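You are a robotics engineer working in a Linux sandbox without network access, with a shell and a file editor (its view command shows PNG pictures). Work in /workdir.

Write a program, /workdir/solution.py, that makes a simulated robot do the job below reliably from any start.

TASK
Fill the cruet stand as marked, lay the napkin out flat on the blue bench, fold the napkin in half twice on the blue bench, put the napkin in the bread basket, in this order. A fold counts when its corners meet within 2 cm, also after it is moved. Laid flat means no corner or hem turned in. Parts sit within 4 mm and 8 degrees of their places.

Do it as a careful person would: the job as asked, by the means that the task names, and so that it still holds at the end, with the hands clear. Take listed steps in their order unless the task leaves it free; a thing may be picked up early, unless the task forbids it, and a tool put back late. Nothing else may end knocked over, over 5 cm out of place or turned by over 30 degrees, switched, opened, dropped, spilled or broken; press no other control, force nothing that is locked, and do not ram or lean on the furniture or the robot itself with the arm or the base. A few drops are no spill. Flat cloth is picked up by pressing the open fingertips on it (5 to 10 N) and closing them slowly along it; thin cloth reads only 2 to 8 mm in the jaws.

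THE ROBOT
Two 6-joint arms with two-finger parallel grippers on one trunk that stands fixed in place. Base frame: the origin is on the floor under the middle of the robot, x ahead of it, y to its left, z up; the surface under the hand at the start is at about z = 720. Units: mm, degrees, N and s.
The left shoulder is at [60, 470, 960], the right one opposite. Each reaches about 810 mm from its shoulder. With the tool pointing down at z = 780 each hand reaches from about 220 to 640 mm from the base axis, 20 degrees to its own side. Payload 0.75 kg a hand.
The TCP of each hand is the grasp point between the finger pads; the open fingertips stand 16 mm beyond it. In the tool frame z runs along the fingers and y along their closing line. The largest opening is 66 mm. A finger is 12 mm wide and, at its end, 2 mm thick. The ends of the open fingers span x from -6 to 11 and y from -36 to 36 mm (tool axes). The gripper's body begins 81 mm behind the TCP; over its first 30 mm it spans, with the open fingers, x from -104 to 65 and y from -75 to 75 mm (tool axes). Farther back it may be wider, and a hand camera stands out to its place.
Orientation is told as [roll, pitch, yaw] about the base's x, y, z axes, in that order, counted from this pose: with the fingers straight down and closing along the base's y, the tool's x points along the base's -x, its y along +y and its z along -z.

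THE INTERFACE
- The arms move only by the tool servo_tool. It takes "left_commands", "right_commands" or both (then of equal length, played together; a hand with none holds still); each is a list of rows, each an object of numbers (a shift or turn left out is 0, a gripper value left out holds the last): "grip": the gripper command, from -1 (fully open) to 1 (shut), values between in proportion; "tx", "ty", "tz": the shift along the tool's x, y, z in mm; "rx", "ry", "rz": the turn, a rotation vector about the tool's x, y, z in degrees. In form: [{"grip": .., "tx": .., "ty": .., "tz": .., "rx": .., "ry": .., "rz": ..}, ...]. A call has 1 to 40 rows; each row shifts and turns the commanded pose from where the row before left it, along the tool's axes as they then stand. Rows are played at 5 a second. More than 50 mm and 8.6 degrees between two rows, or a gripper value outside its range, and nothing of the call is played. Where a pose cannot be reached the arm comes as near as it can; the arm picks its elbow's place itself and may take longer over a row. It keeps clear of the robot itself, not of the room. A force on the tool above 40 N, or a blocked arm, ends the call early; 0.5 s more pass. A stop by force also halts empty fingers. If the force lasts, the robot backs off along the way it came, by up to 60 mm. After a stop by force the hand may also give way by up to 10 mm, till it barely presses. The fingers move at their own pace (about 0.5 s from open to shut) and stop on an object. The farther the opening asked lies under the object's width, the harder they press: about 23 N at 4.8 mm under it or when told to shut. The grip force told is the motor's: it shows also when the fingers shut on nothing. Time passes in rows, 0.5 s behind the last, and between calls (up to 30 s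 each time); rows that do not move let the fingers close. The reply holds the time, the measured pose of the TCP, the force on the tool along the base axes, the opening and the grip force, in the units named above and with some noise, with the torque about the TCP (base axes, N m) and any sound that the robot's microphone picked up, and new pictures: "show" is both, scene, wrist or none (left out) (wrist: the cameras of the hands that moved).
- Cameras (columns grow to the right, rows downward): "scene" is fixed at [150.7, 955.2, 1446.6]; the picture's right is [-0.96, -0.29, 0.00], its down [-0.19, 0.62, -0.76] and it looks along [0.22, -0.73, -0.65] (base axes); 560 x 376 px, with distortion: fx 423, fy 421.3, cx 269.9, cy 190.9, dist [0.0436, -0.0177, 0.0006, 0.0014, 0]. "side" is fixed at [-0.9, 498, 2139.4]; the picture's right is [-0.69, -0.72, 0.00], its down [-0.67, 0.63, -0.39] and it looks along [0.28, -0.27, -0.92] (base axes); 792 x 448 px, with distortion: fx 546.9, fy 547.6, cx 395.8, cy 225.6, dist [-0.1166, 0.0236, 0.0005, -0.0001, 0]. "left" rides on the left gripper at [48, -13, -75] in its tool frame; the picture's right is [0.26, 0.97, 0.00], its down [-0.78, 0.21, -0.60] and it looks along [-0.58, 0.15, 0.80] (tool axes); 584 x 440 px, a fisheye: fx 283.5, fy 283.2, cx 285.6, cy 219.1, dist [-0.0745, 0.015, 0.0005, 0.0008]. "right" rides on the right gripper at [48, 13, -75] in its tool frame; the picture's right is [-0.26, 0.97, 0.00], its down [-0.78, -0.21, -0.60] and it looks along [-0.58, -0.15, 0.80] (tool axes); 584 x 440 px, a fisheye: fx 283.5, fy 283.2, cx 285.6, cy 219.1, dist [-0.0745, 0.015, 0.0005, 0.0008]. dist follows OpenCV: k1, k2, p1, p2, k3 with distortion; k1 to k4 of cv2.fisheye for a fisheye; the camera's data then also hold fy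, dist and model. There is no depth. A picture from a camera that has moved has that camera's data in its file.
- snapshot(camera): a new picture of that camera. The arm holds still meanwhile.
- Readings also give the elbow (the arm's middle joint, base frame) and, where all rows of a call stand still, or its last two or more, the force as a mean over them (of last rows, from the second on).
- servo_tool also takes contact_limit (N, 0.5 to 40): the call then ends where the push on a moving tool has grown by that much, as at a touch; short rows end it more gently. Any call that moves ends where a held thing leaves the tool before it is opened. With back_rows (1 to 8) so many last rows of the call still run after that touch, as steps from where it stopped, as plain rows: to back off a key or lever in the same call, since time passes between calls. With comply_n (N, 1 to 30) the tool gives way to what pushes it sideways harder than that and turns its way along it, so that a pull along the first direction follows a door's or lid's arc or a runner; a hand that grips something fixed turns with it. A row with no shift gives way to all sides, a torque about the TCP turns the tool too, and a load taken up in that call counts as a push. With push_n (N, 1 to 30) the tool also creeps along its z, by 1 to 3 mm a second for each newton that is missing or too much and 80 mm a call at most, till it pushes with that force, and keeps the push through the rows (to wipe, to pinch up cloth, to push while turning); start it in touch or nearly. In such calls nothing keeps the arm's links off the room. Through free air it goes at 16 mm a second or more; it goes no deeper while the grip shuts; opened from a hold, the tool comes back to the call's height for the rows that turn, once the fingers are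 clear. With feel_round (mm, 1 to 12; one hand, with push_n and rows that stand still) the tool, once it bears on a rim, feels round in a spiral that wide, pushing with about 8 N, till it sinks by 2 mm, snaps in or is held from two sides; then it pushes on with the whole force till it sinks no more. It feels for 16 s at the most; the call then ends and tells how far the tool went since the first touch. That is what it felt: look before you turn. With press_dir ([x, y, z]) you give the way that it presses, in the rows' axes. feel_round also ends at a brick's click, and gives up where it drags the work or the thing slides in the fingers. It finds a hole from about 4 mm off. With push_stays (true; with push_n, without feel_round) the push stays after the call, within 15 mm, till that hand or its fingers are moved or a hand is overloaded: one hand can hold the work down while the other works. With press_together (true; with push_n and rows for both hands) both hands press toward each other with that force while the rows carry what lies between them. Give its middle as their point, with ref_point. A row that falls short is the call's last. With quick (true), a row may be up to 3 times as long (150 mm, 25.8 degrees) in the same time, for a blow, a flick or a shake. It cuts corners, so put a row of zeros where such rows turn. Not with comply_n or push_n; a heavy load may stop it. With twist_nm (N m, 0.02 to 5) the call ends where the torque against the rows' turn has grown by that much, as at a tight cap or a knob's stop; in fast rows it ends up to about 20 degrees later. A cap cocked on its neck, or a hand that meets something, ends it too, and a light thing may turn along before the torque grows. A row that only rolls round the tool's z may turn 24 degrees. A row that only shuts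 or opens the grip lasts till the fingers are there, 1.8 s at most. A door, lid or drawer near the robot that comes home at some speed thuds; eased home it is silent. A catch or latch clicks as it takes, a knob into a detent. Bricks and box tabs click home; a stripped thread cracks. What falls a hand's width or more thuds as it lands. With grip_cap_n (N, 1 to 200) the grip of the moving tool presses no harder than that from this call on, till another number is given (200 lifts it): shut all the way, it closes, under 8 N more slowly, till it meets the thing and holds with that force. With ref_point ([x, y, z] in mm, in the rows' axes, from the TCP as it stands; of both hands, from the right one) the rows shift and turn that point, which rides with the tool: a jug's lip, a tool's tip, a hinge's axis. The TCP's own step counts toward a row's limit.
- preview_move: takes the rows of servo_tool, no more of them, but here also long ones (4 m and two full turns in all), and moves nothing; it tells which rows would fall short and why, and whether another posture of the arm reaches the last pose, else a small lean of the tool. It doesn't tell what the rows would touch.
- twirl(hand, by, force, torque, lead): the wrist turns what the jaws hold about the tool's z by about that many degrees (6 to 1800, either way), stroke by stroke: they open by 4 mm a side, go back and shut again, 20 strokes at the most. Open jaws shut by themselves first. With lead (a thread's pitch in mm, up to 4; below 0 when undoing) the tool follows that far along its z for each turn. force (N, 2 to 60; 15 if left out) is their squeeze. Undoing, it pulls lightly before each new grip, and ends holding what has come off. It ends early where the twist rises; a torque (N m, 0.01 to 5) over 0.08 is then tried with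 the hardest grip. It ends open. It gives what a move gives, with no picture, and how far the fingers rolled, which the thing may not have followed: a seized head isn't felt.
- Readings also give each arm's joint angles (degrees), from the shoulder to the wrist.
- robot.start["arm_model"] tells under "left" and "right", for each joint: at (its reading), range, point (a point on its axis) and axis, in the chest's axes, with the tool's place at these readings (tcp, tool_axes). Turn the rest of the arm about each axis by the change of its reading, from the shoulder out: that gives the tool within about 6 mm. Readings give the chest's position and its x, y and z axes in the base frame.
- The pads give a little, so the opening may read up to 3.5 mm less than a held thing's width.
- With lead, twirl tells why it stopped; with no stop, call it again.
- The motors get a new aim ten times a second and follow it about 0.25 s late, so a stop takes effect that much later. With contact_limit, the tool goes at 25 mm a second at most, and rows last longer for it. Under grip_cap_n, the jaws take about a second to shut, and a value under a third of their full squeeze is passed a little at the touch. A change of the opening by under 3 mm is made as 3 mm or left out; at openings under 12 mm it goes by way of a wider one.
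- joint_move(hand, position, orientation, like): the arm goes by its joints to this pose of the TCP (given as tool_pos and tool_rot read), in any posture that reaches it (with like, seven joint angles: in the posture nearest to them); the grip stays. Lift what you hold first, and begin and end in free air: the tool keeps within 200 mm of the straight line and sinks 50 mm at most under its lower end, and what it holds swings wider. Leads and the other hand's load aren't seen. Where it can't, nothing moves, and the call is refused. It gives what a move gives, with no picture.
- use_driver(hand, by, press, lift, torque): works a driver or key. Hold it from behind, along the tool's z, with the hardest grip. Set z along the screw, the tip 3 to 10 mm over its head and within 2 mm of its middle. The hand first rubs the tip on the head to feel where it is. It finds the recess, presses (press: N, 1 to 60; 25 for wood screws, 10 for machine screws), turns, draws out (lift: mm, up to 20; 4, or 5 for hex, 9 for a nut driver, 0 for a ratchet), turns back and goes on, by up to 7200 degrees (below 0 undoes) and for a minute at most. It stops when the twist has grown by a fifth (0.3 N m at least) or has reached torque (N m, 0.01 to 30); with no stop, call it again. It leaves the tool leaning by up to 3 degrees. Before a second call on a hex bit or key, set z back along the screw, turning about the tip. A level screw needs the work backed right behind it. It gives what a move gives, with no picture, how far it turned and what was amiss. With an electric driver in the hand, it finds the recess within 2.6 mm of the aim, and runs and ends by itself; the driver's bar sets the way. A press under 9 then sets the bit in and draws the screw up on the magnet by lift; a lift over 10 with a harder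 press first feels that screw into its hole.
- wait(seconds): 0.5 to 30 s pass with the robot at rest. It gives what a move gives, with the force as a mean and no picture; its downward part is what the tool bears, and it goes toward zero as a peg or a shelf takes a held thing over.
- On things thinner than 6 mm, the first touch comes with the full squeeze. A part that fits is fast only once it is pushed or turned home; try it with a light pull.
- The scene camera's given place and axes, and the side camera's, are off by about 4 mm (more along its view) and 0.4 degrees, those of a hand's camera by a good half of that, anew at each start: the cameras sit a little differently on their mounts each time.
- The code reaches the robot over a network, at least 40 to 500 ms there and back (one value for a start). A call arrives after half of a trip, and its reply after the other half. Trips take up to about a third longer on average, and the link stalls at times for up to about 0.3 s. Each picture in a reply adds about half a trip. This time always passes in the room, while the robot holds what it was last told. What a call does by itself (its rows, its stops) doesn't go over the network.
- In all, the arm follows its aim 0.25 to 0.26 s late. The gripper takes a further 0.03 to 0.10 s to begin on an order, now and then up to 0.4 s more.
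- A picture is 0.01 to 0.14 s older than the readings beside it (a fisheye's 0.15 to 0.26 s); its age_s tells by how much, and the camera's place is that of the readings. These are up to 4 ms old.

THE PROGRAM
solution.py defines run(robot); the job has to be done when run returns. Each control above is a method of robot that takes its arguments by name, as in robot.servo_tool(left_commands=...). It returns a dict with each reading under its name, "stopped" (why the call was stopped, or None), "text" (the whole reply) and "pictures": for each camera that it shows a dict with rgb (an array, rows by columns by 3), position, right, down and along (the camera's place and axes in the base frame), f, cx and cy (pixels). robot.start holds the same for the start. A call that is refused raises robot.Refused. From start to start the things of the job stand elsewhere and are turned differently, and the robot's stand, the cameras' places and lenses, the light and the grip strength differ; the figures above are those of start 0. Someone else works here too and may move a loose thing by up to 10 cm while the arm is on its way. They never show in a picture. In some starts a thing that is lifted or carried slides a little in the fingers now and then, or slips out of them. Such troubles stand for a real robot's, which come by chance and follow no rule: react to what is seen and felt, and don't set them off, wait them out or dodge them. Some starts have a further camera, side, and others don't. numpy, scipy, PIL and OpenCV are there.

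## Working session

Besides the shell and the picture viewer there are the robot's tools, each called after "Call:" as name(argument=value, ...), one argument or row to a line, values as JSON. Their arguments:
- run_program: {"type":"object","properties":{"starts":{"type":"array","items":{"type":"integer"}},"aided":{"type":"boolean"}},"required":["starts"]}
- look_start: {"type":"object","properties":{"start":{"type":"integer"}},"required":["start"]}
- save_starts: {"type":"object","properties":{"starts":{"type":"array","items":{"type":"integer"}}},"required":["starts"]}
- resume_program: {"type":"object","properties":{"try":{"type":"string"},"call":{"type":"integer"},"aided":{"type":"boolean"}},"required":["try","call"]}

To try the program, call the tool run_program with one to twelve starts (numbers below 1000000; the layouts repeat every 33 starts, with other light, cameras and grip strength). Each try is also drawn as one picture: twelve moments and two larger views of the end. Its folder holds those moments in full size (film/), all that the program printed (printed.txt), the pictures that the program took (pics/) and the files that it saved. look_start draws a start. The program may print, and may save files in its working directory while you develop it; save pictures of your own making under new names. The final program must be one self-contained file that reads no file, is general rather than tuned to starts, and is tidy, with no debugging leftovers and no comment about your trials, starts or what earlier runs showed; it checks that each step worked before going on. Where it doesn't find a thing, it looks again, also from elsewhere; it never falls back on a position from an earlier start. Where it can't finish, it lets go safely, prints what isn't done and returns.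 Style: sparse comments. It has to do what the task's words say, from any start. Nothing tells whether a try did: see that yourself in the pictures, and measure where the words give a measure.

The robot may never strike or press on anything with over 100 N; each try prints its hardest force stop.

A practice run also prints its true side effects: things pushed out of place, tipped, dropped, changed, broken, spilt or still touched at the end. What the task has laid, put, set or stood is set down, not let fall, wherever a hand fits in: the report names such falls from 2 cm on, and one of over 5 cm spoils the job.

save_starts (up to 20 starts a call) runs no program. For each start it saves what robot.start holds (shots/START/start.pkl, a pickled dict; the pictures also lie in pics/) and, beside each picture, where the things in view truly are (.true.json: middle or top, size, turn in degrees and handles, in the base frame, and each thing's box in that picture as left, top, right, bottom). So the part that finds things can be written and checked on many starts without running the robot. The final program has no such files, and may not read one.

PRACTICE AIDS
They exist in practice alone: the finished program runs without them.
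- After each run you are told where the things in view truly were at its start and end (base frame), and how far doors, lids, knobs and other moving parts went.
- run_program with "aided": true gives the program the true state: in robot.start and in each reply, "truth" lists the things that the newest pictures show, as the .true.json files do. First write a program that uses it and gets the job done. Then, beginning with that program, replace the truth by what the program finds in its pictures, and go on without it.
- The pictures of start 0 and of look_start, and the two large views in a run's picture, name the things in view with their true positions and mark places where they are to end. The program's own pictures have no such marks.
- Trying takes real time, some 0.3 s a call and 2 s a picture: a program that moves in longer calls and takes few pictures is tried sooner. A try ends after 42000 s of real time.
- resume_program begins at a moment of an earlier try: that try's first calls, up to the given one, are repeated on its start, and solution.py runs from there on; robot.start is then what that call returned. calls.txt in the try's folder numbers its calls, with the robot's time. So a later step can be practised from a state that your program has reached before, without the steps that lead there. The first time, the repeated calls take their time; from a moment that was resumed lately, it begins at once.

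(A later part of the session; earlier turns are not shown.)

```bash
cd /workdir/dev; cat parts/70_cloth.py
```

```text
# ---------------------------------------------------------------- handling the napkin

BITE = 45.0
INSET = 38.0
HANG = 285.0
HEM = 15.0
BACK = 16.0


class Hold:
    """A pinch at a point; its fingers close along a heading, which leads into the cloth."""

    def __init__(self, arm, point, inward, yaw, pitch, width=BITE):
        self.arm, self.point, self.inward = arm, np.asarray(point, float), inward
        self.yaw, self.pitch, self.width = yaw, pitch, width
        self.spin, self.last_pitch = 0, pitch
        self.shut = self.point + width / 2 * toward(inward)

    def pose(self, xy, height=0, spin=0, pitch=None):
        yaw = self.yaw + spin
        axes = tool_axes([0, self.pitch if pitch is None else pitch, yaw])
        return tipped(at_height(xy, TOUCH_Z + height), axes, yaw)

    def carried(self, xy, height, spin=0, pitch=None):
        return leaned(self.arm, self.pose(xy, height, spin, pitch))


class Lost(Exception):
    pass


class Hands:
    def __init__(self, rig, survey):
        self.rig, self.survey, self.room = rig, survey, survey.room

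    def look(self, target):
        arms = self.rig.arms
        self.rig.travel({arm: [within_reach(arm, raised(arm.goal, max(0, 930 - arm.goal[2])), 3),
                               self.survey.overview(arm, target)] for arm in arms}, 220, {arm: -1 for arm in arms})
        return [self.rig.look(arm) for arm in arms]

    def see(self, tag="look"):
        napkin = Napkin(self.look(np.array([430.0, 0])), self.room)
        self.debug(tag, napkin)
        if napkin.area:
            print("   seen %.3f" % (napkin.area / SIDE ** 2), napkin.sides.round(), "%.1f" % napkin.shear, napkin.tip_gaps.round(), np.round(napkin.dents))
        return napkin

    def level_pitches(self, arm, xy, yaw, width):
        """The tilts at which both fingertips can be set on a point, the least first."""
        for pitch in sorted(range(-42, 43, 6), key=abs):
            pose = tipped(at_height(xy, TOUCH_Z), tool_axes([0, pitch, yaw]), yaw)
            if in_reach(arm, pose, 4) and self.room.clearance(arm, pose, width) > 5:
                yield pitch

    def holds(self, arm, point, inward, width=BITE, leeway=(0,), tilts=1):
        """Possible pinches at a point, with their costs, the cheapest first."""
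        radial, found = heading(point - arm.shoulder[:2]), []
        for off, flip in itertools.product(leeway, (0, 180)):
            yaw = radial + wrap(inward + off - 90 + flip - radial)
            for pitch in itertools.islice(self.level_pitches(arm, point, yaw, width), tilts):
                cost = abs(off) + 0.7 * abs(pitch) + 0.1 * abs(yaw - radial)
                found.append((cost, Hold(arm, point, inward + off, yaw, pitch, width)))
        return sorted(found, key=lambda entry: entry[0])

    def pairs(self, options):
        """Pinches for both hands that leave each other room."""
        for pair in sorted(itertools.product(*options), key=lambda pair: pair[0][0] + pair[1][0]):
            holds = [hold for _, hold in pair]
            if between_hands(self.rig.arms, [hold.pose(hold.point) for hold in holds], holds[0].width) > 30:
                yield holds

    def touch_down(self, poses, force=7):
        """Lowers the fingertips till both bear on what is under them; returns the goals that keep them so."""
        pushes = {arm: arm.give(-(force[arm] if isinstance(force, dict) else force) * UP) for arm in poses}
        goals = {arm: pose + pushes[arm] for arm, pose in poses.items()}
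        for _ in range(6):
            self.rig.move({arm: [goal] for arm, goal in goals.items()}, 40, pressing=True)
            done = True
            for arm, pose in poses.items():
                now = arm.pose()
                held, roll = now[2] - goals[arm][2], pose[3] - now[3]
                if held < -0.6 * pushes[arm][2]:
                    goals[arm][2], done = now[2] + pushes[arm][2], False
                if abs(roll) > 0.2:
                    goals[arm][3], done = goals[arm][3] + roll, False
            if done:
                break
        return goals

    def work_jaws(self, goals, inward, width, draw=0):
        """Shuts or opens the jaws on the bench; the finger that lies toward inward stands still, or draws back."""
        travel = max(abs(width - arm.width) for arm in goals)
        done = np.r_[np.linspace(0, 1, int(travel / 4.5) + 2)[1:], 1, 1]
        paths, grips = {}, {}
        for arm, goal in goals.items():
            closing = tool_axes(goal[3:])[:, 1]
            shift = closing * np.sign(closing[:2] @ inward[arm]) * ((arm.width - width) / 2 - draw)
            paths[arm] = goal + done[:, None] * np.r_[shift, 0, 0, 0]
            grips[arm] = arm.grip + done * (grip_for(width) - arm.grip)
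        self.rig.play(paths, grips, pressing=True)

    def unload(self, arms):
        self.rig.play({arm: [raised(arm.pose(), rise) for rise in (-2, 1, 1, 1, 3)] for arm in arms}, pressing=True)

    def approach(self, poses, width):
        rig = self.rig
        rig.travel({arm: [within_reach(arm, raised(pose, 180) + [0, 40 * arm.side, 0, 0, 0, 0], 4), raised(pose, 60)]
                    for arm, pose in poses.items()}, 220, {arm: grip_for(width) for arm in poses})
        rig.travel({arm: [raised(pose, 12)] for arm, pose in poses.items()}, 90)

    def bite(self, poses, inward, width, force=7):
        """Presses the open fingertips on the cloth and gathers it between them."""
        self.rig.settle(list(poses), 1.5, 3)
        goals = self.touch_down(poses, force)
        self.work_jaws(goals, inward, width)
        self.unload(poses)

    def pinch(self, poses, inward, width):
        self.approach(poses, width)
        self.bite(poses, inward, 0)
        print("pinch", [(arm.width, tip_of(arm.pose()).round(1)) for arm in poses])

    def pinch_layers(self, poses):
        """Raises a small ridge, then a tall one from it, so that the lower layer rises inside the upper one."""
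        rig, evenly = self.rig, {arm: np.zeros(2) for arm in poses}
        self.approach(poses, self.bites[0][0])
        for count, (wide, narrow) in enumerate(self.bites):
            if count:
                rig.travel({arm: [raised(pose, 10)] for arm, pose in poses.items()}, 50)
                rig.set_grip({arm: grip_for(wide) for arm in poses}, 4)
            self.bite(poses, evenly, narrow, 12)
            self.debug("gathered")
        print("pinch", [(arm.width, tip_of(arm.pose()).round(1)) for arm in poses])

    def fits(self, holds, route, width=4):
        arms = [hold.arm for hold in holds]
        return all(all(in_reach(arm, pose, 3) and self.room.clearance(arm, pose, width) > 4 for arm, pose in zip(arms, poses))
                   and (len(arms) == 1 or between_hands(arms, poses, width) > 22) for poses in route)

    def carry(self, holds, route, speed=150, **options):
        stopped = self.rig.move({hold.arm: poses for hold, poses in zip(holds, zip(*route))}, speed, **options)
        if stopped or min(hold.arm.width for hold in holds) < 0.6:
            print("lost", stopped, [hold.arm.width for hold in holds])
            raise Lost()

    def put_down(self):
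        """Lowers whatever cloth is still held to the bench and lets go."""
        rig = self.rig
        holding = [arm for arm in rig.arms if arm.grip > 0 and arm.width > 0.6]
        for arm in rig.arms:
            if arm not in holding:
                self.survey.go(arm, self.survey.parking(arm), 66)
        routes = {}
        for arm in holding:
            tip = tip_of(arm.pose())
            xy = tip[:2] if len(holding) == 2 else np.array([400, 110 * arm.side])
            routes[arm] = [leaning(arm, at_height(np.maximum(xy, (290, -999)), z), arm.goal[5])
                           for z in (tip[2], TOUCH_Z + 25)]
        if routes:
            rig.move(routes, 120)
            rig.set_grip({arm: grip_for(40) for arm in holding})
            rig.travel({arm: [within_reach(arm, raised(arm.pose(), 70), 3)] for arm in holding})

    def bar(self, holds, middle, span, height, across=90, share=1):
        """Poses for both hands with their fingertips on a level line, by that share turned for laying."""
        return [hold.carried(np.asarray(middle) + hold.arm.side * span / 2 * toward(across), height, share * hold.spin,
                             hold.pitch + share * (hold.last_pitch - hold.pitch)) for hold in holds]

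    def lay_route(self, holds, span, way, hang=HANG):
        """From hanging to lying; it drags the hem a little where it first touches."""
        bar = lambda x, height: self.bar(holds, [x, 0], span, height)
        for last in range(590, 500, -15) if way > 0 else range(285, 340, 10):
            pitches = [next(self.level_pitches(hold.arm, [last, hold.arm.side * span / 2], hold.yaw + hold.spin, 25), None)
                       for hold in holds]
            if None in pitches:
                continue
            for hold, pitch in zip(holds, pitches):
                hold.last_pitch = pitch
            for first in range(215, 260, 15) if way > 0 else range(int(min(660, self.room.ledge[0] - 25)), 540, -15):
                route = [bar(first, hang + 15), bar(first + way * 70, hang - 28), bar(last, 30)]
                if self.fits(holds, route):
                    return route
        return None

    def land(self, holds, poses):
        """Sets the pinched tips down moving backward, so that they trail outward, and unrolls the pinch."""
        rig = self.rig
        inward = {hold.arm: toward(hold.inward + hold.spin) for hold in holds}
        back = lambda hold, pose, by, height: hold.pose(tip_of(pose)[:2] + by * inward[hold.arm], height, hold.spin,
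                                                        hold.last_pitch)
        rig.settle(list(inward), 3, 2)
        self.carry(holds, [[back(hold, pose, by, height) for hold, pose in zip(holds, poses)]
                           for by, height in ((2, 18), (BACK, 3))], 40, pressing=True)
        goals = self.touch_down({hold.arm: back(hold, pose, BACK, 0) for hold, pose in zip(holds, poses)}, 4)
        self.debug("landed")
        self.work_jaws(goals, inward, BITE + 4, BACK)
        self.unload(inward)
        rig.travel({arm: [within_reach(arm, raised(arm.pose(), 70), 3)] for arm in inward})

    def take(self, holds):
        self.pinch({hold.arm: hold.pose(hold.point) for hold in holds},
                   {hold.arm: toward(hold.inward) for hold in holds}, BITE)

    def corner_holds(self, arm, corner, count=6):
        return self.holds(arm, corner.tip + INSET * toward(corner.inward), corner.inward,
                          leeway=(0, 15, -15, 30, -30, 45, -45))[:count]

    def plan_spread(self, corners, body):
        arms = self.rig.arms
        way = 1 if wrap(heading(body - corners[1].tip) - heading(corners[0].tip - corners[1].tip)) > 0 else -1
        for holds in itertools.islice(self.pairs(list(map(self.corner_holds, arms, corners))), 8):
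            for hold, corner in zip(holds, corners):
                hold.spin = wrap(90 + 90 * way + hold.arm.side * way * 45 - corner.inward)
            if not self.lay_route(holds, 250, way):
                continue
            line, middle = holds[0].shut - holds[1].shut, (holds[0].shut + holds[1].shut) / 2
            route = [self.bar(holds, middle + f * ([420, 0] - middle), norm(line) - 6 * f, 60 + 280 * f,
                              heading(line) + f * wrap(90 - heading(line)), f) for f in np.linspace(0, 1, 5)]
            if self.fits(holds, route):
                return holds, route, way
        return None

    def stretch(self, holds, span):
        arms = self.rig.arms
        for want in np.arange(span + 6, 345, 12):
            self.carry(holds, [self.bar(holds, [420, 0], want, 340)], 60, pressing=True)
            span = norm(tip_of(arms[0].pose()) - tip_of(arms[1].pose()))
            if want - span > 5:
                break
        print("span", span.round(), [arm.width for arm in arms])
        return span - 2

    def spread(self, holds, route, way):
        """Lifts the napkin by two tips, draws it taut between them and lays it out."""
        self.take(holds)
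        self.carry(holds, route[:1], 90)
        self.carry(holds, route[1:])
        span = self.stretch(holds, norm(holds[0].shut - holds[1].shut))
        lay = self.lay_route(holds, span, way)
        if lay is None:
            raise Lost()
        self.carry(holds, [[raised(pose, 30) for pose in lay[0]], lay[0]])
        self.rig.settle(self.rig.arms, 4, 2)
        self.debug("start")
        self.carry(holds, lay[1:], 120)
        self.debug("laid")
        self.land(holds, lay[-1])

    def plan_trail(self, corner):
        options = sorted((entry for arm in self.rig.arms for entry in self.corner_holds(arm, corner)), key=lambda entry: entry[0])
        for _, hold in options:
            side = hold.arm.side
            first = np.array([290.0, -150 * side])
            for last in np.array([[570, 220], [570, 180], [570, 140], [520, 140]]) * [1, side]:
                hold.spin = wrap(heading(first - last) - hold.inward)
                hold.last_pitch = next(self.level_pitches(hold.arm, last, hold.yaw + hold.spin, 50), None)
                if hold.last_pitch is None:
                    continue
                above = np.array([400.0, 0])
                route = [[hold.carried(hold.shut, 60)], [hold.carried(hold.shut + 0.5 * (above - hold.shut), 300)],
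                         [hold.carried(above, 450, hold.spin / 2, 0)], [hold.carried(first, 440, hold.spin, 0)],
                         [hold.carried(first + 0.2 * (last - first), 340, hold.spin, 0)],
                         [hold.carried(last, 30, hold.spin, hold.last_pitch)]]
                if self.fits([hold], route):
                    return [hold], route
        return None

    def trail(self, holds, route):
        """Lifts the napkin by one tip till it hangs, and draws it out across the bench."""
        self.survey.park(self.rig.other(holds[0].arm))
        self.take(holds)
        self.carry(holds, route[:1], 90)
        self.carry(holds, route[1:4])
        self.debug("start")
        self.carry(holds, route[4:], 130)
        self.land(holds, route[-1])

    def open_out(self, napkin, last):
        """One step toward a flat napkin; last holds the points where the step before let go."""
        def worth(corner):
            trailing = min([norm(corner.tip - point) for point in last], default=0) > 200
            return np.clip(corner.trueness, 0, 0.8) + 0.3 * (corner.opening < 105) + 0.3 * trailing

        corners = sorted(napkin.corners, key=worth, reverse=True)
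        pairs = [pair for pair in itertools.permutations(corners[:6], 2) if 150 < norm(pair[0].tip - pair[1].tip) < 350]
        pairs.sort(key=lambda pair: -sum(map(worth, pair)) - norm(pair[0].tip - pair[1].tip) / 600
                   + abs(wrap(heading(pair[0].tip - pair[1].tip) - 90)) / 600)
        for pair in pairs if last or napkin.area > 0.4 * SIDE ** 2 else ():
            plan = self.plan_spread(pair, napkin.middle)
            if plan:
                print("spread", [(c.tip.round().tolist(), round(c.trueness, 2)) for c in pair], plan[2],
                      [(round(h.inward - c.inward), h.pitch, round(h.spin)) for h, c in zip(plan[0], pair)])
                self.spread(*plan)
                return [tip_of(arm.goal)[:2] for arm in self.rig.arms]
        for corner in corners:
            plan = self.plan_trail(corner)
            if plan:
                print("trail", corner.tip.round(), round(corner.trueness, 2), plan[0][0].arm.name)
                self.trail(*plan)
                return [tip_of(plan[0][0].arm.goal)[:2]]
        raise Unfinished("the napkin lies where it cannot be picked up")

    def touches(self, arm, points, beside=None):
        """Ways to lead the shut fingertips through points on the bench, the most upright first."""
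        radial, found = heading(np.mean(points, 0) - arm.shoulder[:2]), []
        leans = [np.zeros(3)] + [np.r_[tilt * toward(radial + 90 + way), 0]
                                 for tilt in (10, 20, 30, 40) for way in range(0, 360, 45)]
        for yaw in radial + np.array([0, 45, -45, 90, -90, 135, -135]):
            route, cost = [], 0.1 * abs(yaw - radial)
            for xy in points:
                for lean in leans:
                    pose = tipped(at_height(xy, TOUCH_Z), turn(lean) @ tool_axes([0, 0, yaw]), yaw)
                    if in_reach(arm, pose, 4) and self.room.clearance(arm, pose, 4) > 5 and (
                            beside is None or between_hands((arm, self.rig.other(arm)), (pose, beside), 4) > 15):
                        route.append(pose)
                        cost += norm(lean) / len(points)
                        break
            if len(route) == len(points):
                found.append((cost, np.array(route)))
        return sorted(found, key=lambda entry: entry[0])

    def bear_down(self, poses, forces):
        """Sets shut fingertips on the bench; returns by how much each goal lies off its pose."""
        rig = self.rig
        rig.travel({arm: [within_reach(arm, raised(pose, 130) + [0, 40 * arm.side, 0, 0, 0, 0], 4), raised(pose, 14)]
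                    for arm, pose in poses.items()},
                   200, {arm: 1 for arm in poses})
        rig.settle(list(poses), 3, 2)
        goals = self.touch_down(poses, forces)
        return {arm: goals[arm] - pose for arm, pose in poses.items()}

    def stroke(self, tracks, force=4):
        """Draws the cloth along the bench under shut fingertips, through each hand's points."""
        rig = self.rig
        routes = {arm: self.touches(arm, points)[0][1] for arm, points in tracks.items()}
        offsets = self.bear_down({arm: route[0] for arm, route in routes.items()}, force)
        starts = {arm: tip_of(arm.pose()) - tip_of(route[0]) for arm, route in routes.items()}
        rig.move({arm: route[1:] + offsets[arm] for arm, route in routes.items()}, 50, pressing=True)
        for _ in range(2):
            lags = {arm: (tip_of(route[-1]) + starts[arm] - tip_of(arm.pose()))[:2] for arm, route in routes.items()}
            print("lags", list(lags.values()))
            if max(map(norm, lags.values())) > 2:
                rig.move({arm: [arm.goal + np.r_[np.clip(lags[arm], -5, 5), 0, 0, 0, 0]] for arm in routes}, 50, pressing=True)
        self.unload(routes)
        rig.travel({arm: [within_reach(arm, raised(arm.pose(), 70), 3)] for arm in routes})

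    def free(self, middle, across, length, depth, margin=3):
        """Whether a rectangle of bench is clear; its length runs along across."""
        local = box_surface((-length / 2, length / 2), (-depth / 2, depth / 2), (0, 0), 20)
        points = local @ about_z(across).T + at_height(middle, BENCH_Z + 10)
        return self.room.gap(points).min() > margin and points[:, 0].min() > self.room.front

    def fold_route(self, holds, end, across, ahead, drag):
        """Lifts a ridge till both halves hang, and lays them down behind it."""
        line, middle = holds[0].point - holds[1].point, (holds[0].point + holds[1].point) / 2
        span, hang = norm(line), SIDE / 2 - holds[0].width / 2
        start = end - (hang + drag) * ahead
        if not self.free((start + end) / 2 + 10 * ahead, across, span + 2 * HEM, hang + drag + 20):
            return None
        for hold in holds:
            hold.spin = across - heading(line)
        bar = lambda at, height, share=1: self.bar(holds, at, span, height, across - (1 - share) * holds[0].spin, share)
        route = [bar(middle, 50, 0), bar(middle, hang + 45, 0)]
        route += [bar(middle + f * (start - middle), hang + 45, f) for f in (0.25, 0.5, 0.75, 1)]
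        route += [bar(start, hang + 18), bar(start + (drag + 20) * ahead, hang - 25), bar(end - 10 * ahead, 20), bar(end, 8)]
        route += [bar(end + 25 * ahead, 11), bar(end + 25 * ahead, 70)]
        return route if self.fits(holds, route[::-1][:2], 22) and self.fits(holds, route[::-1][2:]) else None

    def plan_fold(self, points, width, places):
        line = heading(points[0] - points[1])
        options = [self.holds(arm, point, line + 90, width, tilts=9) for arm, point in zip(self.rig.arms, points)]
        pairs, kinds = [], set()
        for holds in self.pairs(options):
            kind = tuple(round(hold.yaw) for hold in holds)
            if kind not in kinds:
                kinds.add(kind)
                pairs.append(holds)
        for place, holds in itertools.product(places, pairs):
            route = self.fold_route(holds, *place)
            if route:
                print("fold", place, [(round(h.yaw), h.pitch) for h in holds])
                return holds, route
        return None

    def fold(self, holds, route, layers):
        rig, arms = self.rig, self.rig.arms
        poses = {hold.arm: hold.pose(hold.point) for hold in holds}
        if layers == 1:
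            self.pinch(poses, {arm: np.zeros(2) for arm in arms}, 66)
        else:
            self.pinch_layers(poses)
        self.debug('pinched')
        self.carry(holds, route[:2], 80)
        print([arm.width for arm in arms])
        self.carry(holds, route[2:7], 120)
        rig.settle(arms, 3, 2)
        self.debug("start")
        self.carry(holds, route[7:10], 90)
        self.debug("laid")
        rig.set_grip({arm: grip_for(22) for arm in arms}, 2)
        rig.travel(dict(zip(arms, zip(*route[10:]))), 80)

    def first_places(self):
        places = [(abs(side) + 0.5 * abs(x - 400) + 3 * tilt + 2 * (60 - drag) + 0.3 * abs(side), x, side, tilt, far, drag)
                  for x in range(370, 461, 15) for side in range(-60, 91, 15) for tilt in (5, 15, 25, 35) for far in (1, -1)
                  for drag in (60, 40, 25)]
        for _, x, side, tilt, far, drag in sorted(places):
            across = 90 - far * (90 - tilt)
            ahead = toward(90 + far * tilt)
            yield np.array([x, side]) + 60 * ahead, across, ahead, drag

    def second_places(self):
        for drag, x, y in itertools.product((60, 40), (290, 305), (0, -20, 20, -40, 40, -60, 60)):
            yield np.array([x, y]), 90, toward(180), drag

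    def square_up(self, napkin):
        """Draws out the shorter diagonal of a sheared napkin."""
        ends = min((napkin.frame[::2], napkin.frame[1::2]), key=lambda ends: norm(ends[0] - ends[1]))
        ends = ends[np.argsort(-ends[:, 1])]
        tracks = {}
        for arm, end, way in zip(self.rig.arms, ends, unit(ends - ends[::-1])):
            start = end - max(45, (275 - end[0]) / max(-way[0], 0.5)) * way
            tracks[arm] = [start, start + 1.7 * abs(napkin.shear) * way]
        print("square up")
        self.stroke(tracks, 5)

    def flatten(self):
        last, strokes = [], 0
        for step in range(30):
            napkin = self.see()
            try:
                if not napkin.is_flat() or strokes == 3:
                    last, strokes = self.open_out(napkin, last), 0
                elif abs(napkin.shear) > 1.3:
                    strokes += 1
                    self.square_up(napkin)
                else:
                    return napkin
            except Lost:
                self.put_down()
        raise Unfinished("the napkin could not be laid flat")

    def halve(self, napkin, times):
        plan = self.plan_fold(napkin.midline(HEM, 14 if times == 1 else 3), 66, self.first_places() if times == 1 else self.second_places())
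        if plan is None:
            raise Lost()
        self.fold(*plan, times)
        return self.see("fold%d" % times)

    def stow(self, napkin):
        """Pinches all four layers at the loose corners, which lie far and right, and lays them in the basket."""
        rig, arm, basket, width = self.rig, self.rig.right, self.room.basket, 52
        first = np.argmax(napkin.frame @ [1, -1])
        corner, far, _, near = np.roll(napkin.frame, -first, 0)
        inward, along = toward(heading(far - corner) + 90), unit(far - corner)
        point = corner + 26 * along + (width / 2 - 8) * inward
        hold = self.holds(arm, point, heading(inward), width)[0][1]
        pose = hold.pose(point)
        pose = tipped(tip_of(pose), turn(3.3 * np.cross(at_height(inward, 0), UP)) @ tool_axes(pose[3:]), pose[5])
        self.survey.park(rig.left)
        self.pinch({arm: pose}, {arm: inward}, width)
        hold.spin = wrap(basket[2] + 180 - hold.inward)
        diagonal = unit(napkin.middle - corner)
        inside = lambda x, y: basket[:2] + about_z(basket[2])[:2, :2] @ [x, y]
        at = lambda xy, height, share=1: [hold.carried(xy, height, share * hold.spin, 0)]
        self.carry([hold], [at(hold.shut, 22, 0)], 60)
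        print("layers", arm.width)
        self.carry([hold], [at(hold.shut + 40 * diagonal, 97, 0), at(hold.shut + 80 * diagonal, 232, 0)], 100)
        self.carry([hold], [at(inside(-67, 67), 232)], 130)
        rig.wait(1)
        self.debug("over")
        self.carry([hold], [at(inside(-67, 67), 197), at(inside(-25, 25), 157), at(inside(46, -62), 26)], 90)
        goals = self.touch_down({arm: at(inside(46, -62), 11)[0]}, 3)
        self.work_jaws(goals, {arm: toward(basket[2] + 180)}, 28)
        self.unload([arm])
        rig.travel({arm: [raised(arm.goal, 70)]}, 80)

    def see_stowed(self):
        arm, basket = self.rig.right, self.room.basket
        views = [self.survey.see(arm, viewpoint(arm, at_height(basket, BASKET_FLOOR), basket[2], 5, 330))]
        napkin = Napkin(views, self.room, BASKET_FLOOR + 6)
        self.debug("stowed", napkin)
        print("   seen %.3f" % (napkin.area / SIDE ** 2), napkin.sides.round(), "%.1f" % napkin.shear, napkin.tip_gaps.round(), np.round(napkin.dents))
        return napkin
```

```bash
cd /workdir/dev; cat x_h.py; cat devkit.py; cat parts/60_napkin.py
```

```text
from devkit import *
def scoop(arm,tip,across,width,roll=52):
    """lower fingertip at tip"""
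    a=at_height(across,0); z=np.sin(np.radians(roll))*a-np.cos(np.radians(roll))*UP; up=np.cross(z,np.cross(UP,a)); up*=np.sign(up[2])
    out=[]
    for s in (1,-1):
        axes=np.array([np.cross(s*up,z),s*up,z]).T
        out.append(tipped(tip+width/2*up,axes,heading(tip[:2]-arm.shoulder[:2])))
    return out
def go(robot,bites=((46,30),(66,30)),off=0):
    D=Dev(robot); g,S,M,F,H=D.g,D.S,D.M,D.F,D.H; A,B=g.arms
    with quiet(): N=H.see('fold1')
    pl,pr=N.midline(2,3); across=unit(pl-pr); pr=pr+off*toward(heading(across)-90)
    hl=[h for _,h in H.holds(A,pl-15*across,heading(across)+90,66,tilts=9) if h.yaw>0 and h.pitch>=24][0]
    hr=[h for _,h in H.holds(B,pr+14*across,heading(across)+90,66,tilts=9) if h.yaw>0 and h.pitch<=-12][0]
    poses={A:hl.pose(hl.point),B:hr.pose(hr.point)}; ev={a:np.zeros(2) for a in poses}
    H.approach(poses,bites[0][0])
    for k,(w,n) in enumerate(bites):
        if k: g.travel({a:[raised(p,10)] for a,p in poses.items()},50); g.set_grip({a:grip_for(w) for a in poses},4)
        H.bite(poses,ev,n,10); D.say('bite')
    g.set_grip({B:grip_for(56)},2); g.travel({B:[raised(poses[B],70)]}); H.bite({A:poses[A]},ev,0,8); D.say('left')
    k=int(np.argmax([B.posture(p)[1] for p in scoop(B,at_height(pr,730),across,56)]))
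    at=lambda xy,z,w,ac=across:scoop(B,at_height(xy,BENCH_Z+z),ac,w)[k]
    g.travel({B:[at(pr-40*across,50,56),at(pr-20*across,8,56)]},120); g.settle([B],1.5,3); D.put(cv2.resize(g.look(B).rgb,(520,520)))
    g.travel({B:[at(pr+20*across,6,56),at(pr+22*across,42,56)]},50); D.put(cv2.resize(g.look(B).rgb,(520,520)))
    ws=np.r_[np.linspace(56,0,10),0]; g.play({B:[at(pr+22*across,42,w) for w in ws]},{B:[grip_for(w) for w in ws]}); D.say('clamp'); print(A.width,B.width)
    shut=pr+22*across; span=norm(hl.point-shut); mid=(hl.point+shut)/2; hang=132; hl.spin=90-heading(across); Y=toward(90)
    def bar(c,z,extra=26,ahead=0): return [hl.carried(c+span/2*Y,z,hl.spin),at(c-span/2*Y+ahead*toward(180),z+extra,0,Y)]
    holds=[hl,hr]; end=np.array([290,10.]); ah=toward(180); drag=60; start=end-(hang+drag)*ah
    H.carry(holds,[bar(mid,50),bar(mid,hang+45)],80); H.carry(holds,[bar(start,hang+45),bar(start,hang+18)],120); g.settle(g.arms,3,2); D.say('start'); print(A.width,B.width)
    H.carry(holds,[bar(start+(drag+20)*ah,hang-25,22,10),bar(end-10*ah,20,10,20),bar(end,8,12,22)],90); D.say('laid')
    c=end-span/2*Y+22*ah
    ws=np.linspace(0,20,4); g.play({B:[at(c,18,w,Y) for w in ws]},{B:[grip_for(w) for w in ws]})
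    g.travel({B:[at(c-35*Y,18,20,Y),at(c-45*Y,80,20,Y)]},60)
    g.set_grip({A:grip_for(22)},2); g.travel({A:[bar(end+25*ah,11)[0],bar(end+25*ah,70)[0]]},80)
    H.see('fold2')
if __name__=='__main__':
    d=pickle.load(open(glob.glob('/workdir/runs/057_start8/ck_1408*')[0],'rb')); B=d['arms'][1]
    for p in ([415,-62,726],[415,-100,770],[482,-50,900],[268,-50,738]):
        print([(q[3:].round(),B.posture(q)[0].round(),round(B.posture(q)[1]),round(d['room'].clearance(B,q,56))) for q in scoop(B,np.array(p,float),toward(90),56)])
import pickle, numpy as np, cv2, copy
import sol
from sol import *
np.set_printoptions(suppress=True,linewidth=200,precision=1)
def T(r): return {t['name']+('_top' if 'top' in t else ''):t for t in r.get('truth',[])}
def save(name,obj): pickle.dump(obj,open(name,'wb'))
def png(name,im): cv2.imwrite(name,np.ascontiguousarray(im[...,::-1]) if im.ndim==3 else im)
def inside(P,stand,Tr):
    t=Tr['cruet stand']; P=np.array(P,float)
    return (P-[*t['centre'][:2],0])@about_z(stand[2]-t['yaw']).T+[*stand[:2],0]
LOG=[]
def WHY(g): return ' / '.join(l for l in g.reply['text'].split('\n') if not l.startswith(('left_','right_','time_s','chest')))[:260]
def watch(g,limit=8):
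    play=g.play
    def p(paths,grips=None,pressing=False,**k):
        st=play(paths,grips,pressing,**k)
        for a,path in paths.items():
            e=a.pose()-path[-1]; LOG.append((a.name,len(path),st,pressing or bool(k),e))
            if not st and not k and not pressing and (norm(e[:3])>limit or norm(e[3:])>5): print('OFF',a.name,g.reply['time_s'],path[-1],e,round(a.posture(path[-1])[1]),WHY(g))
        return st
    g.play=p
def strip(g):
    g.robot=None; g.__dict__.pop('play',None); g.__dict__.pop('look',None); g.reply=None
def keep(g,S,name='state.pkl',**more):
    """state for resume_program"""
    d=dict(g.__dict__); 
    for k in ('robot','play','look','reply'): d.pop(k,None)
    sg=S.calibration.sightings
    for s,_ in sg: s.view.rgb=s.view.rgb[:1,:1]
    save(name,dict(rig=d,cal=S.calibration,**more))
def back(robot,path,cls=None):
    d=pickle.load(open(path if '/' in path[:1] else '/workdir/runs/%s/state.pkl'%path,'rb'))
    g=Rig.__new__(Rig); g.__dict__.update(d['rig']); g.robot=robot
    S=(cls or Survey)(g); S.calibration=d['cal']; g.wait(0.5); watch(g)
    for a in g.arms:
        if not hasattr(a,'command'): a.assume(a.__dict__.pop('drag'))
    return g,S,d
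def tru(g):
    """all truth via a fixed camera"""
    out={}
    for c in g.fixed: out.update(T(g.robot.snapshot(camera=c)))
    return out
class Nap:
    def __init__(s,g,S,T0): s.g,s.S,s.T0=g,S,T0
    def __call__(s,tag=None):
        t=T(s.g.robot.snapshot(camera='side' if 'side' in s.g.fixed else 'scene')).get('napkin') or tru(s.g).get('napkin')
        if not t: print(tag,'not in view'); return None
        oc=inside(t['own_corners'],s.S.calibration.stand,s.T0); s.t=t
        if tag: print(tag,oc.round().astype(int).tolist(),t['lies_open'],t['top_z'],{k:v for k,v in t.items() if k not in('box','centre','corners','lies_open','name','own_corners','top_z')} or '')
        return oc
def setup(robot,path):
    g,S,d=back(robot,path); T0=d['T0']; C=S.calibration
    room=Room(C); b=inside(T0['bread basket']['centre'],C.stand,T0); room.basket=np.r_[b[:2],C.stand[2]-T0['cruet stand']['yaw']]; room.ledge=b[0]+85+262
    return g,S,T0,room,Nap(g,S,T0)
def orth(v,grid,z=722):
    px=v.project(at_height(grid.points,z)); return sample(v.rgb,px), sample(blind(v),px,1)==0
def topview(views,oc=None,low=(190,-130),high=(700,330),step=1.0,z=722):
    """x up, y left; the mean of the views"""
    grid=Grid(low,high,step); acc=0; w=1e-6
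    for v in views:
        im,ok=orth(v,grid,z); acc=acc+im*ok[...,None].astype(float); w=w+ok
    im=(acc/w[...,None]).astype(np.uint8)
    f=lambda p:tuple(int(round(k)) for k in (np.array(grid.shape)-1-grid.cell(np.array(p,float)))[::-1])
    im=np.ascontiguousarray(im[::-1,::-1])
    for x in range(200,701,100): cv2.putText(im,str(x),(0,f([x,0])[1]+4),0,.4,(255,255,0),1)
    for y in range(-300,401,100): cv2.putText(im,str(y),(f([0,y])[0]-10,10),0,.4,(255,255,0),1)
    for x in range(200,701,50):
        for y in range(-300,401,50): cv2.circle(im,f([x,y]),1,(255,255,0),-1)
    if oc is not None:
        for k,p in enumerate(oc): cv2.circle(im,f(p),3,(0,255,0),1); cv2.putText(im,str(k),f(p),0,.5,(0,255,0),1)
    return im
def draw(N,oc=None,low=(190,-150),high=(700,350),marks=(),view=None,plain=False):
    im=topview(N.views if view is None else [N.views[view]],oc,low,high)
    f=lambda p:np.round(np.array([high[1]-1-p[1],high[0]-1-p[0]])).astype(np.int32)
    if plain: return im
    if N.area: cv2.polylines(im,[np.array([f(p) for p in N.outline])],True,(0,0,0),1)
    if N.area:
        for c in N.corners:
            cv2.line(im,tuple(map(int,f(c.tip))),tuple(map(int,f(c.tip+38*toward(c.inward)))),(255,0,255),2)
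            cv2.putText(im,'%d/%d'%(100*c.trueness,c.opening),tuple(map(int,f(c.tip-22*toward(c.inward))+[-22,4])),0,.45,(255,255,255),1)
    for p in marks: cv2.drawMarker(im,tuple(map(int,f(p))),(255,0,255),cv2.MARKER_CROSS,12,2)
    return im
def offline(run):
    import glob
    d=pickle.load(open(glob.glob('/workdir/runs/%s*/state.pkl'%run)[0],'rb')); C=d['cal']; T0=d['T0']
    room=Room(C); b=inside(T0['bread basket']['centre'],C.stand,T0); room.basket=np.r_[b[:2],C.stand[2]-T0['cruet stand']['yaw']]; room.ledge=b[0]+85+262
    return room,pickle.load(open(glob.glob('/workdir/runs/%s*/log.pkl'%run)[0],'rb'))
def dry(run):
    import glob
    d=pickle.load(open(glob.glob('/workdir/runs/%s*/state.pkl'%run)[0],'rb')); g=Rig.__new__(Rig); g.__dict__.update(d['rig'])
    S=Survey(g); S.calibration=C=d['cal']; T0=d['T0']
    room=Room(C); b=inside(T0['bread basket']['centre'],C.stand,T0); room.basket=np.r_[b[:2],C.stand[2]-T0['cruet stand']['yaw']]; room.ledge=b[0]+85+262
    return g,S,room
class Shots:
    """numbered pictures + a log of views with the true corners"""
    def __init__(s,g,H,room,nap): s.g,s.H,s.room,s.nap,s.k,s.log=g,H,room,nap,0,[]; H.debug=s.debug; s.pics=()
    def put(s,im): png('top%02d.png'%s.k,im); s.k+=1
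    def debug(s,tag):
        s.nap(tag)
        if tag in s.pics: s.put(s.g.look('scene').rgb)
    def __call__(s,target=None,tag='free'):
        V=s.H.look(np.array([400,s.H.middle] if target is None else target,float)); oc=s.nap(tag); N=Napkin(V,s.room)
        m=s.H.middle; s.put(draw(N,oc,(180,m-230),(660,m+230),view=int(m<0 or 1))); s.log.append(dict(views=V,oc=oc)); save('log.pkl',s.log); return N,oc
def gaps(oc): return {(i,j):(oc[i]-oc[j]).round().astype(int).tolist() for i in range(4) for j in range(i) if norm(oc[i]-oc[j])<80}
def shear(oc):
    a=(oc[0]-oc[1]+oc[3]-oc[2])[:2]; b=(oc[2]-oc[1]+oc[3]-oc[0])[:2]; return round(90-np.degrees(np.arccos(unit(a)@unit(b))),1),round(norm(a)/2),round(norm(b)/2)

class Pics:
    def __init__(s,limit=60): s.k=0; s.limit=limit
    def put(s,im):
        if s.k<s.limit: png('top%02d.png'%s.k,im)
        s.k+=1
    def held(s,view,c,foot,axis):
        im=view.rgb.copy(); fr=Rotation.align_vectors([axis],[UP])[0].as_matrix()
        for z in (0,c.wall/2):
            for p in view.project((c.radius*circle(36)+z*UP)@fr.T+foot): cv2.circle(im,tuple(np.clip(p,-999,999).round().astype(int).tolist()),1,(255,0,255),-1)
        s.put(im[:380,60:524])
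def seated(g):
    Tr=tru(g); t=Tr['cruet stand']; out=[]
    for c in CRUETS:
        if c.name not in Tr: out.append('?'); continue
        e=Tr[c.name]; d=np.array(e['centre'])-on_stand(np.r_[t['centre'][:2],t['yaw']],c.well)
        out.append('%s %.0f z%.0f t%d'%(c.name[:3],norm(d[:2]),e['foot_top_z'][0],e['tilt']))
    return ' | '.join(out)
import contextlib,io
@contextlib.contextmanager
def quiet(name='out.txt'):
    with open(name,'a',buffering=1) as f, contextlib.redirect_stdout(f): yield

class HeldLog:
    def __init__(s,g,S,F): s.g,s.S,s.F,s.log=g,S,F,[]
    def __call__(s,tag,view):
        Tr=T(s.g.robot.snapshot(camera='left')); c=s.F.held
        if 'cruet stand' in Tr: s.T0=Tr
        e=Tr.get(c.name); v=copy.copy(view); v.__dict__.pop('tones',None); v.arm=copy.copy(view.arm)
        p=inside(e['centre'],s.ref[0],s.ref[1]) if e else None
        if e: print('  TRUE',tag,c.name,view.tool[1].T@(p-view.tool[0]),e['tilt'],e['foot_top_z'])
        s.log.append((tag,c.name,v,s.F.foot,e,p))

import glob,os
class Dev:
    """builds the job's objects, fresh or from the checkpoint that matches robot.start"""
    def __init__(s,robot,old=None):
        s.g=g=Rig(robot); watch(g); s.S=Survey(g); s.room=s.S.room; s.M=Mover(g,s.S); s.F=Filler(g,s.S,s.M); s.H=Hands(g,s.S)
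        s.k=0; s.log=[]; s.label='start'; s.ref=None; s.F.debug=lambda *a:None; s.H.debug=s.debug; s.pics=(); s.aided='truth' in robot.start
        t=robot.start['time_s']
        if old:
            d=pickle.load(open('/workdir/runs/%s/state.pkl'%old,'rb')); s.restore(dict(arms=d['rig']['arms'],cal=d['cal'],room=d['room'],ref=(d['room'].stand,d['T0']),shifts=(np.zeros(2),np.zeros(2)),label='filled'))
        elif t>1:
            for f in sorted(glob.glob('/workdir/runs/*/ck_%.1f_*.pkl'%t)):
                d=pickle.load(open(f,'rb'))
                if np.abs(d['arms'][0].joints-g.left.joints).max()+np.abs(d['arms'][1].joints-g.right.joints).max()<0.5: s.restore(d); break
            else: raise SystemExit('no checkpoint')
    def restore(s,d):
        C=s.S.calibration; C.places=d['cal'].places; C.sightings=d['cal'].sightings
        for a,b in zip(s.g.arms,d['arms']): a.__dict__.update(b.__dict__)
        for sg,_ in C.sightings: sg.view.arm=getattr(s.g,sg.view.arm.name)
        by={c.name:c for c in CRUETS}; r=d['room']
        s.room.ledge,s.room.basket,s.room.loose,s.room.seated=r.ledge,r.basket,{by[c.name]:f for c,f in r.loose.items()},[by[c.name] for c in r.seated]
        s.M.stand_shift,s.M.basket_shift=d['shifts']; s.ref=d['ref']; s.label=d['label']; s.g.wait(0.5)
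    def ck(s,label):
        s.g.wait(0.5); s.label=label
        for sg,_ in s.S.calibration.sightings: sg.view.rgb=sg.view.rgb[:1,:1]; sg.view.__dict__.pop('tones',None)
        save('ck_%.1f_%s.pkl'%(s.g.reply['time_s'],label),dict(arms=s.g.arms,cal=s.S.calibration,room=s.room,ref=s.ref,shifts=(s.M.stand_shift,s.M.basket_shift),label=label))
    def mark(s):
        if s.aided: s.ref=(s.room.stand.copy(),tru(s.g))
    def true(s,reply=None):
        if not s.aided: return None
        t=T(reply or {}).get('napkin')
        for c in s.g.fixed+['left','right']:
            t=t or T(s.g.robot.snapshot(camera=c)).get('napkin')
        s.t=t
        return inside(t['own_corners'],*s.ref) if t else None
    def say(s,tag,reply=None):
        oc=s.true(reply)
        if oc is not None: print('%4d'%s.g.reply['time_s'],tag,(oc-[0,0,720]).round().astype(int).tolist(),s.t['lies_open'],'top',int(s.t['top_z']-720),'shear','%.1f %d %d'%shear(oc) if s.t['lies_open']>.8 else gaps(oc))
        return oc
    def put(s,im,tag=''):
        im=np.ascontiguousarray(im); cv2.putText(im,'%d %s'%(s.k,tag),(40,34),0,.8,(255,255,0),2); png('top%02d.png'%s.k,im); s.k+=1
    def debug(s,tag,N=None,marks=()):
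        if N is not None:
            oc=s.say('pic%d %s'%(s.k,tag)); c=np.array([430,0]) if tag[0]=='l' else N.middle.round(); h=260 if tag[0]=='l' else 195 if tag=='fold1' else 130; s.put(cv2.resize(draw(N,oc,c-h,c+h,marks,view=-1,plain=tag[0]!='l'),(520,520)),tag)
            vs=[copy.copy(v) for v in N.views]
            for v in vs: v.__dict__.pop('tones',None); v.arm=copy.copy(v.arm)
            save('look%02d.pkl'%(s.k-1),dict(views=vs,oc=oc,room=s.room,t=getattr(s,'t',None))); s.ck('%s.%d'%(tag,s.k-1))
        elif tag in s.pics: s.say(tag); s.put(s.g.look('scene').rgb,tag)
        elif tag in s.says: s.say(tag)
    says=()
def previews(g):
    """tells when the robot's own preview objects to a two-hand call"""
    robot=g.robot
    class R:
        def __getattr__(s,k): return getattr(robot,k)
        def servo_tool(s,**k):
            rows={n:v for n,v in k.items() if n.endswith('_commands')}
            if len(rows)==2:
                t=robot.preview_move(**rows)['text']
                if 'short' in t: print('PREVIEW',len(rows['left_commands']),t[:420].replace('\n',' '))
            t0=g.reply['time_s']; r=robot.servo_tool(**k); x=WHY_(r)
            if x: print('TEXT',r['time_s'],x)
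            return r
    g.robot=R()
def WHY_(r): return ' / '.join(l for l in r['text'].split('\n') if not l.startswith(('left_','right_','time_s','chest','left joints allow','right joints allow','truth')))[:300]


# ---------------------------------------------------------------- seeing the napkin

SIDE = 330.0
CHECK = 29.3  # the period of the checks; the napkin's midlines are borders between stripes


def hues(rgb):
    """Redness against green, and warmth against blue."""
    r, g, b = np.moveaxis(rgb, -1, 0) + 4
    return (r - g) / (r + g), (r - b) / (r + b), (g - b) / (g + b)


def spread_out(values, known, sigma):
    """Fills a raster from its known cells."""
    known = known.astype(np.float32)
    blur = lambda image: cv2.GaussianBlur(image, (0, 0), sigma)
    return (blur(values * known) + 1e-3 * np.median(values[known > 0])) / (blur(known) + 1e-3)


def cloth_in(view, grid, room, z):
    """For each cell: whether this picture shows cloth there, and whether it shows the cell at all."""
    points = at_height(grid.points, z)
    pixels = view.project(points)
    rgb = sample(smooth(view, 0.5), pixels)
    hidden = room.hidden(view, 4)
    paint_hull(hidden, view, on_stand(room.stand, box_surface((-85, 85), (-70, 70), (-26, 0), 200)))
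    shown = (sample(hidden, pixels, 1) == 0) & (room.before_ledge(points) > 6) & (points[..., 0] > room.front + 3)
    red, warm, yellow = hues(rgb)
    checks = shown & (red > 0.24) & (yellow < 0.4 * red) & (rgb[..., 0] > 45)
    checks = cv2.morphologyEx(checks.astype(np.uint8), cv2.MORPH_OPEN, disc(2 / grid.step))
    if checks.sum() * grid.step ** 2 < 200:
        return np.zeros(grid.shape, bool), shown, red
    distance = ndimage.distance_transform_edt(checks == 0) * grid.step
    near = shown & (distance < 18) & (warm > -0.08)
    whites = near & (red < np.percentile(red[near], 25))
    white, tint = np.median(warm[whites]), np.median(yellow[whites])
    bench = spread_out(warm, shown & (distance > 30) & (warm < white - 0.03), 12 / grid.step)
    cloth = shown & (distance < 45) & (warm > (white + bench) / 2) & (yellow < tint + 0.06 + 0.3 * np.maximum(red, 0))
    return cloth, shown, red


class Corner:
    """A tip of the outline; trueness tells how well it and its checks match a flat corner of the napkin."""

    def __init__(self, napkin, index):
        outline = napkin.outline
        self.tip = outline[index]
        near = napkin.inner[norm(napkin.inner - self.tip) < 55]
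        self.inward = heading(near.mean(0) - self.tip)
        self.opening = len(near) * 9 / (np.pi * 55 ** 2) * 360
        fits = [self.match(napkin, self.inward + turned) for turned in range(-16, 17, 4)]
        self.trueness, point, inward = max(fits, key=lambda fit: fit[0])
        if self.trueness > 0.55:
            self.tip, self.inward = point, inward

    def match(self, napkin, inward):
        axes = np.array([toward(inward - 45), toward(inward + 45)])
        steps = np.arange(-27, 80, 2.0)
        points = self.tip + np.stack(np.meshgrid(steps, steps, indexing="ij"), -1) @ axes
        cloth, red = (napkin.grid.read(image, points) for image in (napkin.mask.astype(np.float32), napkin.red))
        u, v = np.meshgrid(*[np.arange(-15, 64, 2.0)] * 2, indexing="ij")
        inside = ((u > 0) & (v > 0)).astype(np.float32)
        total = lambda image, weight: cv2.matchTemplate(image, weight.astype(np.float32), cv2.TM_CCORR)
        wrong = (inside.sum() - total(cloth, inside) + total(cloth, 1 - inside)) / inside.sum()
        spread = np.sqrt(np.maximum(total(red ** 2, inside) - total(red, inside) ** 2 / inside.sum(), 1e-3))
        checks = sum(np.abs(total(red, unit((inside * np.sin(2 * np.pi * (w - SIDE / 2) / CHECK)).ravel()).reshape(u.shape)))
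                     for w in (u, v)) / spread / np.sqrt(2)
        score = checks - 2 * wrong
        cell = np.array(np.unravel_index(np.argmax(score), score.shape))
        return score.max(), self.tip + (2 * cell - 12) @ axes, inward


class Napkin:
    """The napkin's outline on the bench, from pictures taken at different places."""

    def __init__(self, views, room, z=BENCH_Z + 3):
        self.grid = grid = Grid((150, -560), (780, 480), 1.0)
        self.views = views
        masks, shown, reds = map(np.array, zip(*(cloth_in(view, grid, room, z) for view in views)))
        mask = (masks.any(0) & (masks | ~shown).all(0)).astype(np.uint8)
        mask = cv2.morphologyEx(cv2.morphologyEx(mask, cv2.MORPH_CLOSE, disc(2)), cv2.MORPH_OPEN, disc(2))
        contours = cv2.findContours(mask, cv2.RETR_EXTERNAL, cv2.CHAIN_APPROX_NONE)[0]
        self.area = max(map(cv2.contourArea, contours), default=0)
        if self.area:
            contour = max(contours, key=cv2.contourArea)
            self.mask = cv2.drawContours(np.zeros_like(mask), [contour], 0, 1, -1)
            self.outline = grid.point(contour[:, 0, ::-1])
            self.inner = grid.points[::3, ::3][self.mask[::3, ::3] > 0]
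            self.middle = self.inner.mean(0)
            nearness = shown / np.array([norm(at_height(grid.points, z) - view.position) ** 6 for view in views])
            self.red = ((reds * nearness).sum(0) / (nearness.sum(0) + 1e-30)).astype(np.float32)

    def corners(self):
        kernel = disc(28).astype(np.float32)
        filled = self.grid.read(cv2.filter2D(self.mask.astype(np.float32), -1, kernel / kernel.sum()), self.outline)
        tips = (filled < 0.42) & (filled <= ndimage.minimum_filter1d(filled, 61, mode="wrap"))
        return [Corner(self, index) for index in np.flatnonzero(tips & ~np.roll(tips, 1))]

    def frame(self):
        """The corners of the four straight lines that bound the outline best, counterclockwise."""
        box = cv2.boxPoints(cv2.minAreaRect(self.outline.astype(np.float32))).astype(float)
        box = box[np.argsort([heading(point - self.middle) for point in box])]
        for _ in range(3):
            lines = []
            for a, b in zip(box, np.roll(box, -1, 0)):
                along, across = (self.outline - a) @ unit(b - a), (self.outline - a) @ toward(heading(b - a) + 90)
                near = (np.abs(along - norm(b - a) / 2) < norm(b - a) / 2 - 15) & (np.abs(across) < 30)
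                if near.sum() < 20:
                    return box
                *way, x, y = cv2.fitLine(self.outline[near].astype(np.float32), cv2.DIST_L2, 0, 0.01, 0.01).ravel()
                lines.append([way[1], -way[0], way[0] * y - way[1] * x])
            meets = np.cross(np.roll(lines, 1, 0), lines)
            box = meets[:, :2] / meets[:, 2:]
        return box

    @property
    def sides(self):
        return norm(np.roll(self.frame, -1, 0) - self.frame)

    @property
    def shear(self):
        a, b, c, d = self.frame
        return np.degrees(np.arcsin(unit(b - a + c - d) @ unit(d - a + c - b)))

    @property
    def tip_gaps(self):
        return norm(self.outline[:, None] - self.frame).min(0)

    @property
    def dents(self):
        """How far the outline strays inside and outside its frame."""
        depths = [cv2.pointPolygonTest(self.frame.astype(np.float32), tuple(map(float, point)), True) for point in self.outline[::3]]
        return max(depths), -min(depths)

    def is_flat(self):
        return (self.area > 0.985 * SIDE ** 2 and SIDE - 7 < self.sides.min() and self.sides.max() < SIDE + 12
                and self.tip_gaps.max() < 10 and max(self.dents) < 9)

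    def is_folded(self, times):
        sides = np.sort(self.sides)
        wanted = SIDE / np.array([2, 2, times, times])
        return np.abs(sides - wanted).max() < 25 and self.area > 0.9 * SIDE ** 2 / 2 ** times

    def stripes(self, point, way):
        """The stripes that cross a line through a point, as a wave's amplitude and phase there."""
        along, across = np.arange(-58, 58.1, 2.0), np.arange(-12, 18, 2.0)
        inward = toward(heading(way) + 90)
        inward *= np.sign(inward @ (self.middle - point))
        profile = self.grid.read(self.red, point + along[:, None, None] * way + across[:, None] * inward).mean(1)
        return np.sum((profile - profile.mean()) * np.hanning(len(along)) * np.exp(2j * np.pi * along / CHECK))

    def midline(self, inset, most):
        """Points on the line that halves the napkin, inside its left and its right edge, told by the checks."""
        first = np.argmax(self.frame[:, 1] + np.roll(self.frame[:, 1], -1))
        a, b, c, d = np.roll(self.frame, -first, 0)
        ends, ways = np.array([a + b, c + d]) / 2, unit(np.array([b - a, c - d]))
        points = ends + inset * unit(ends[::-1] - ends)
        waves = np.array([self.stripes(point, way) for point, way in zip(points, ways)])
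        shifts = np.angle(waves * -1j * np.sign(waves.sum().imag)) / (2 * np.pi) * CHECK
        print("midline", shifts, np.abs(waves))
        return points + np.clip(shifts, -most, most)[:, None] * ways
```

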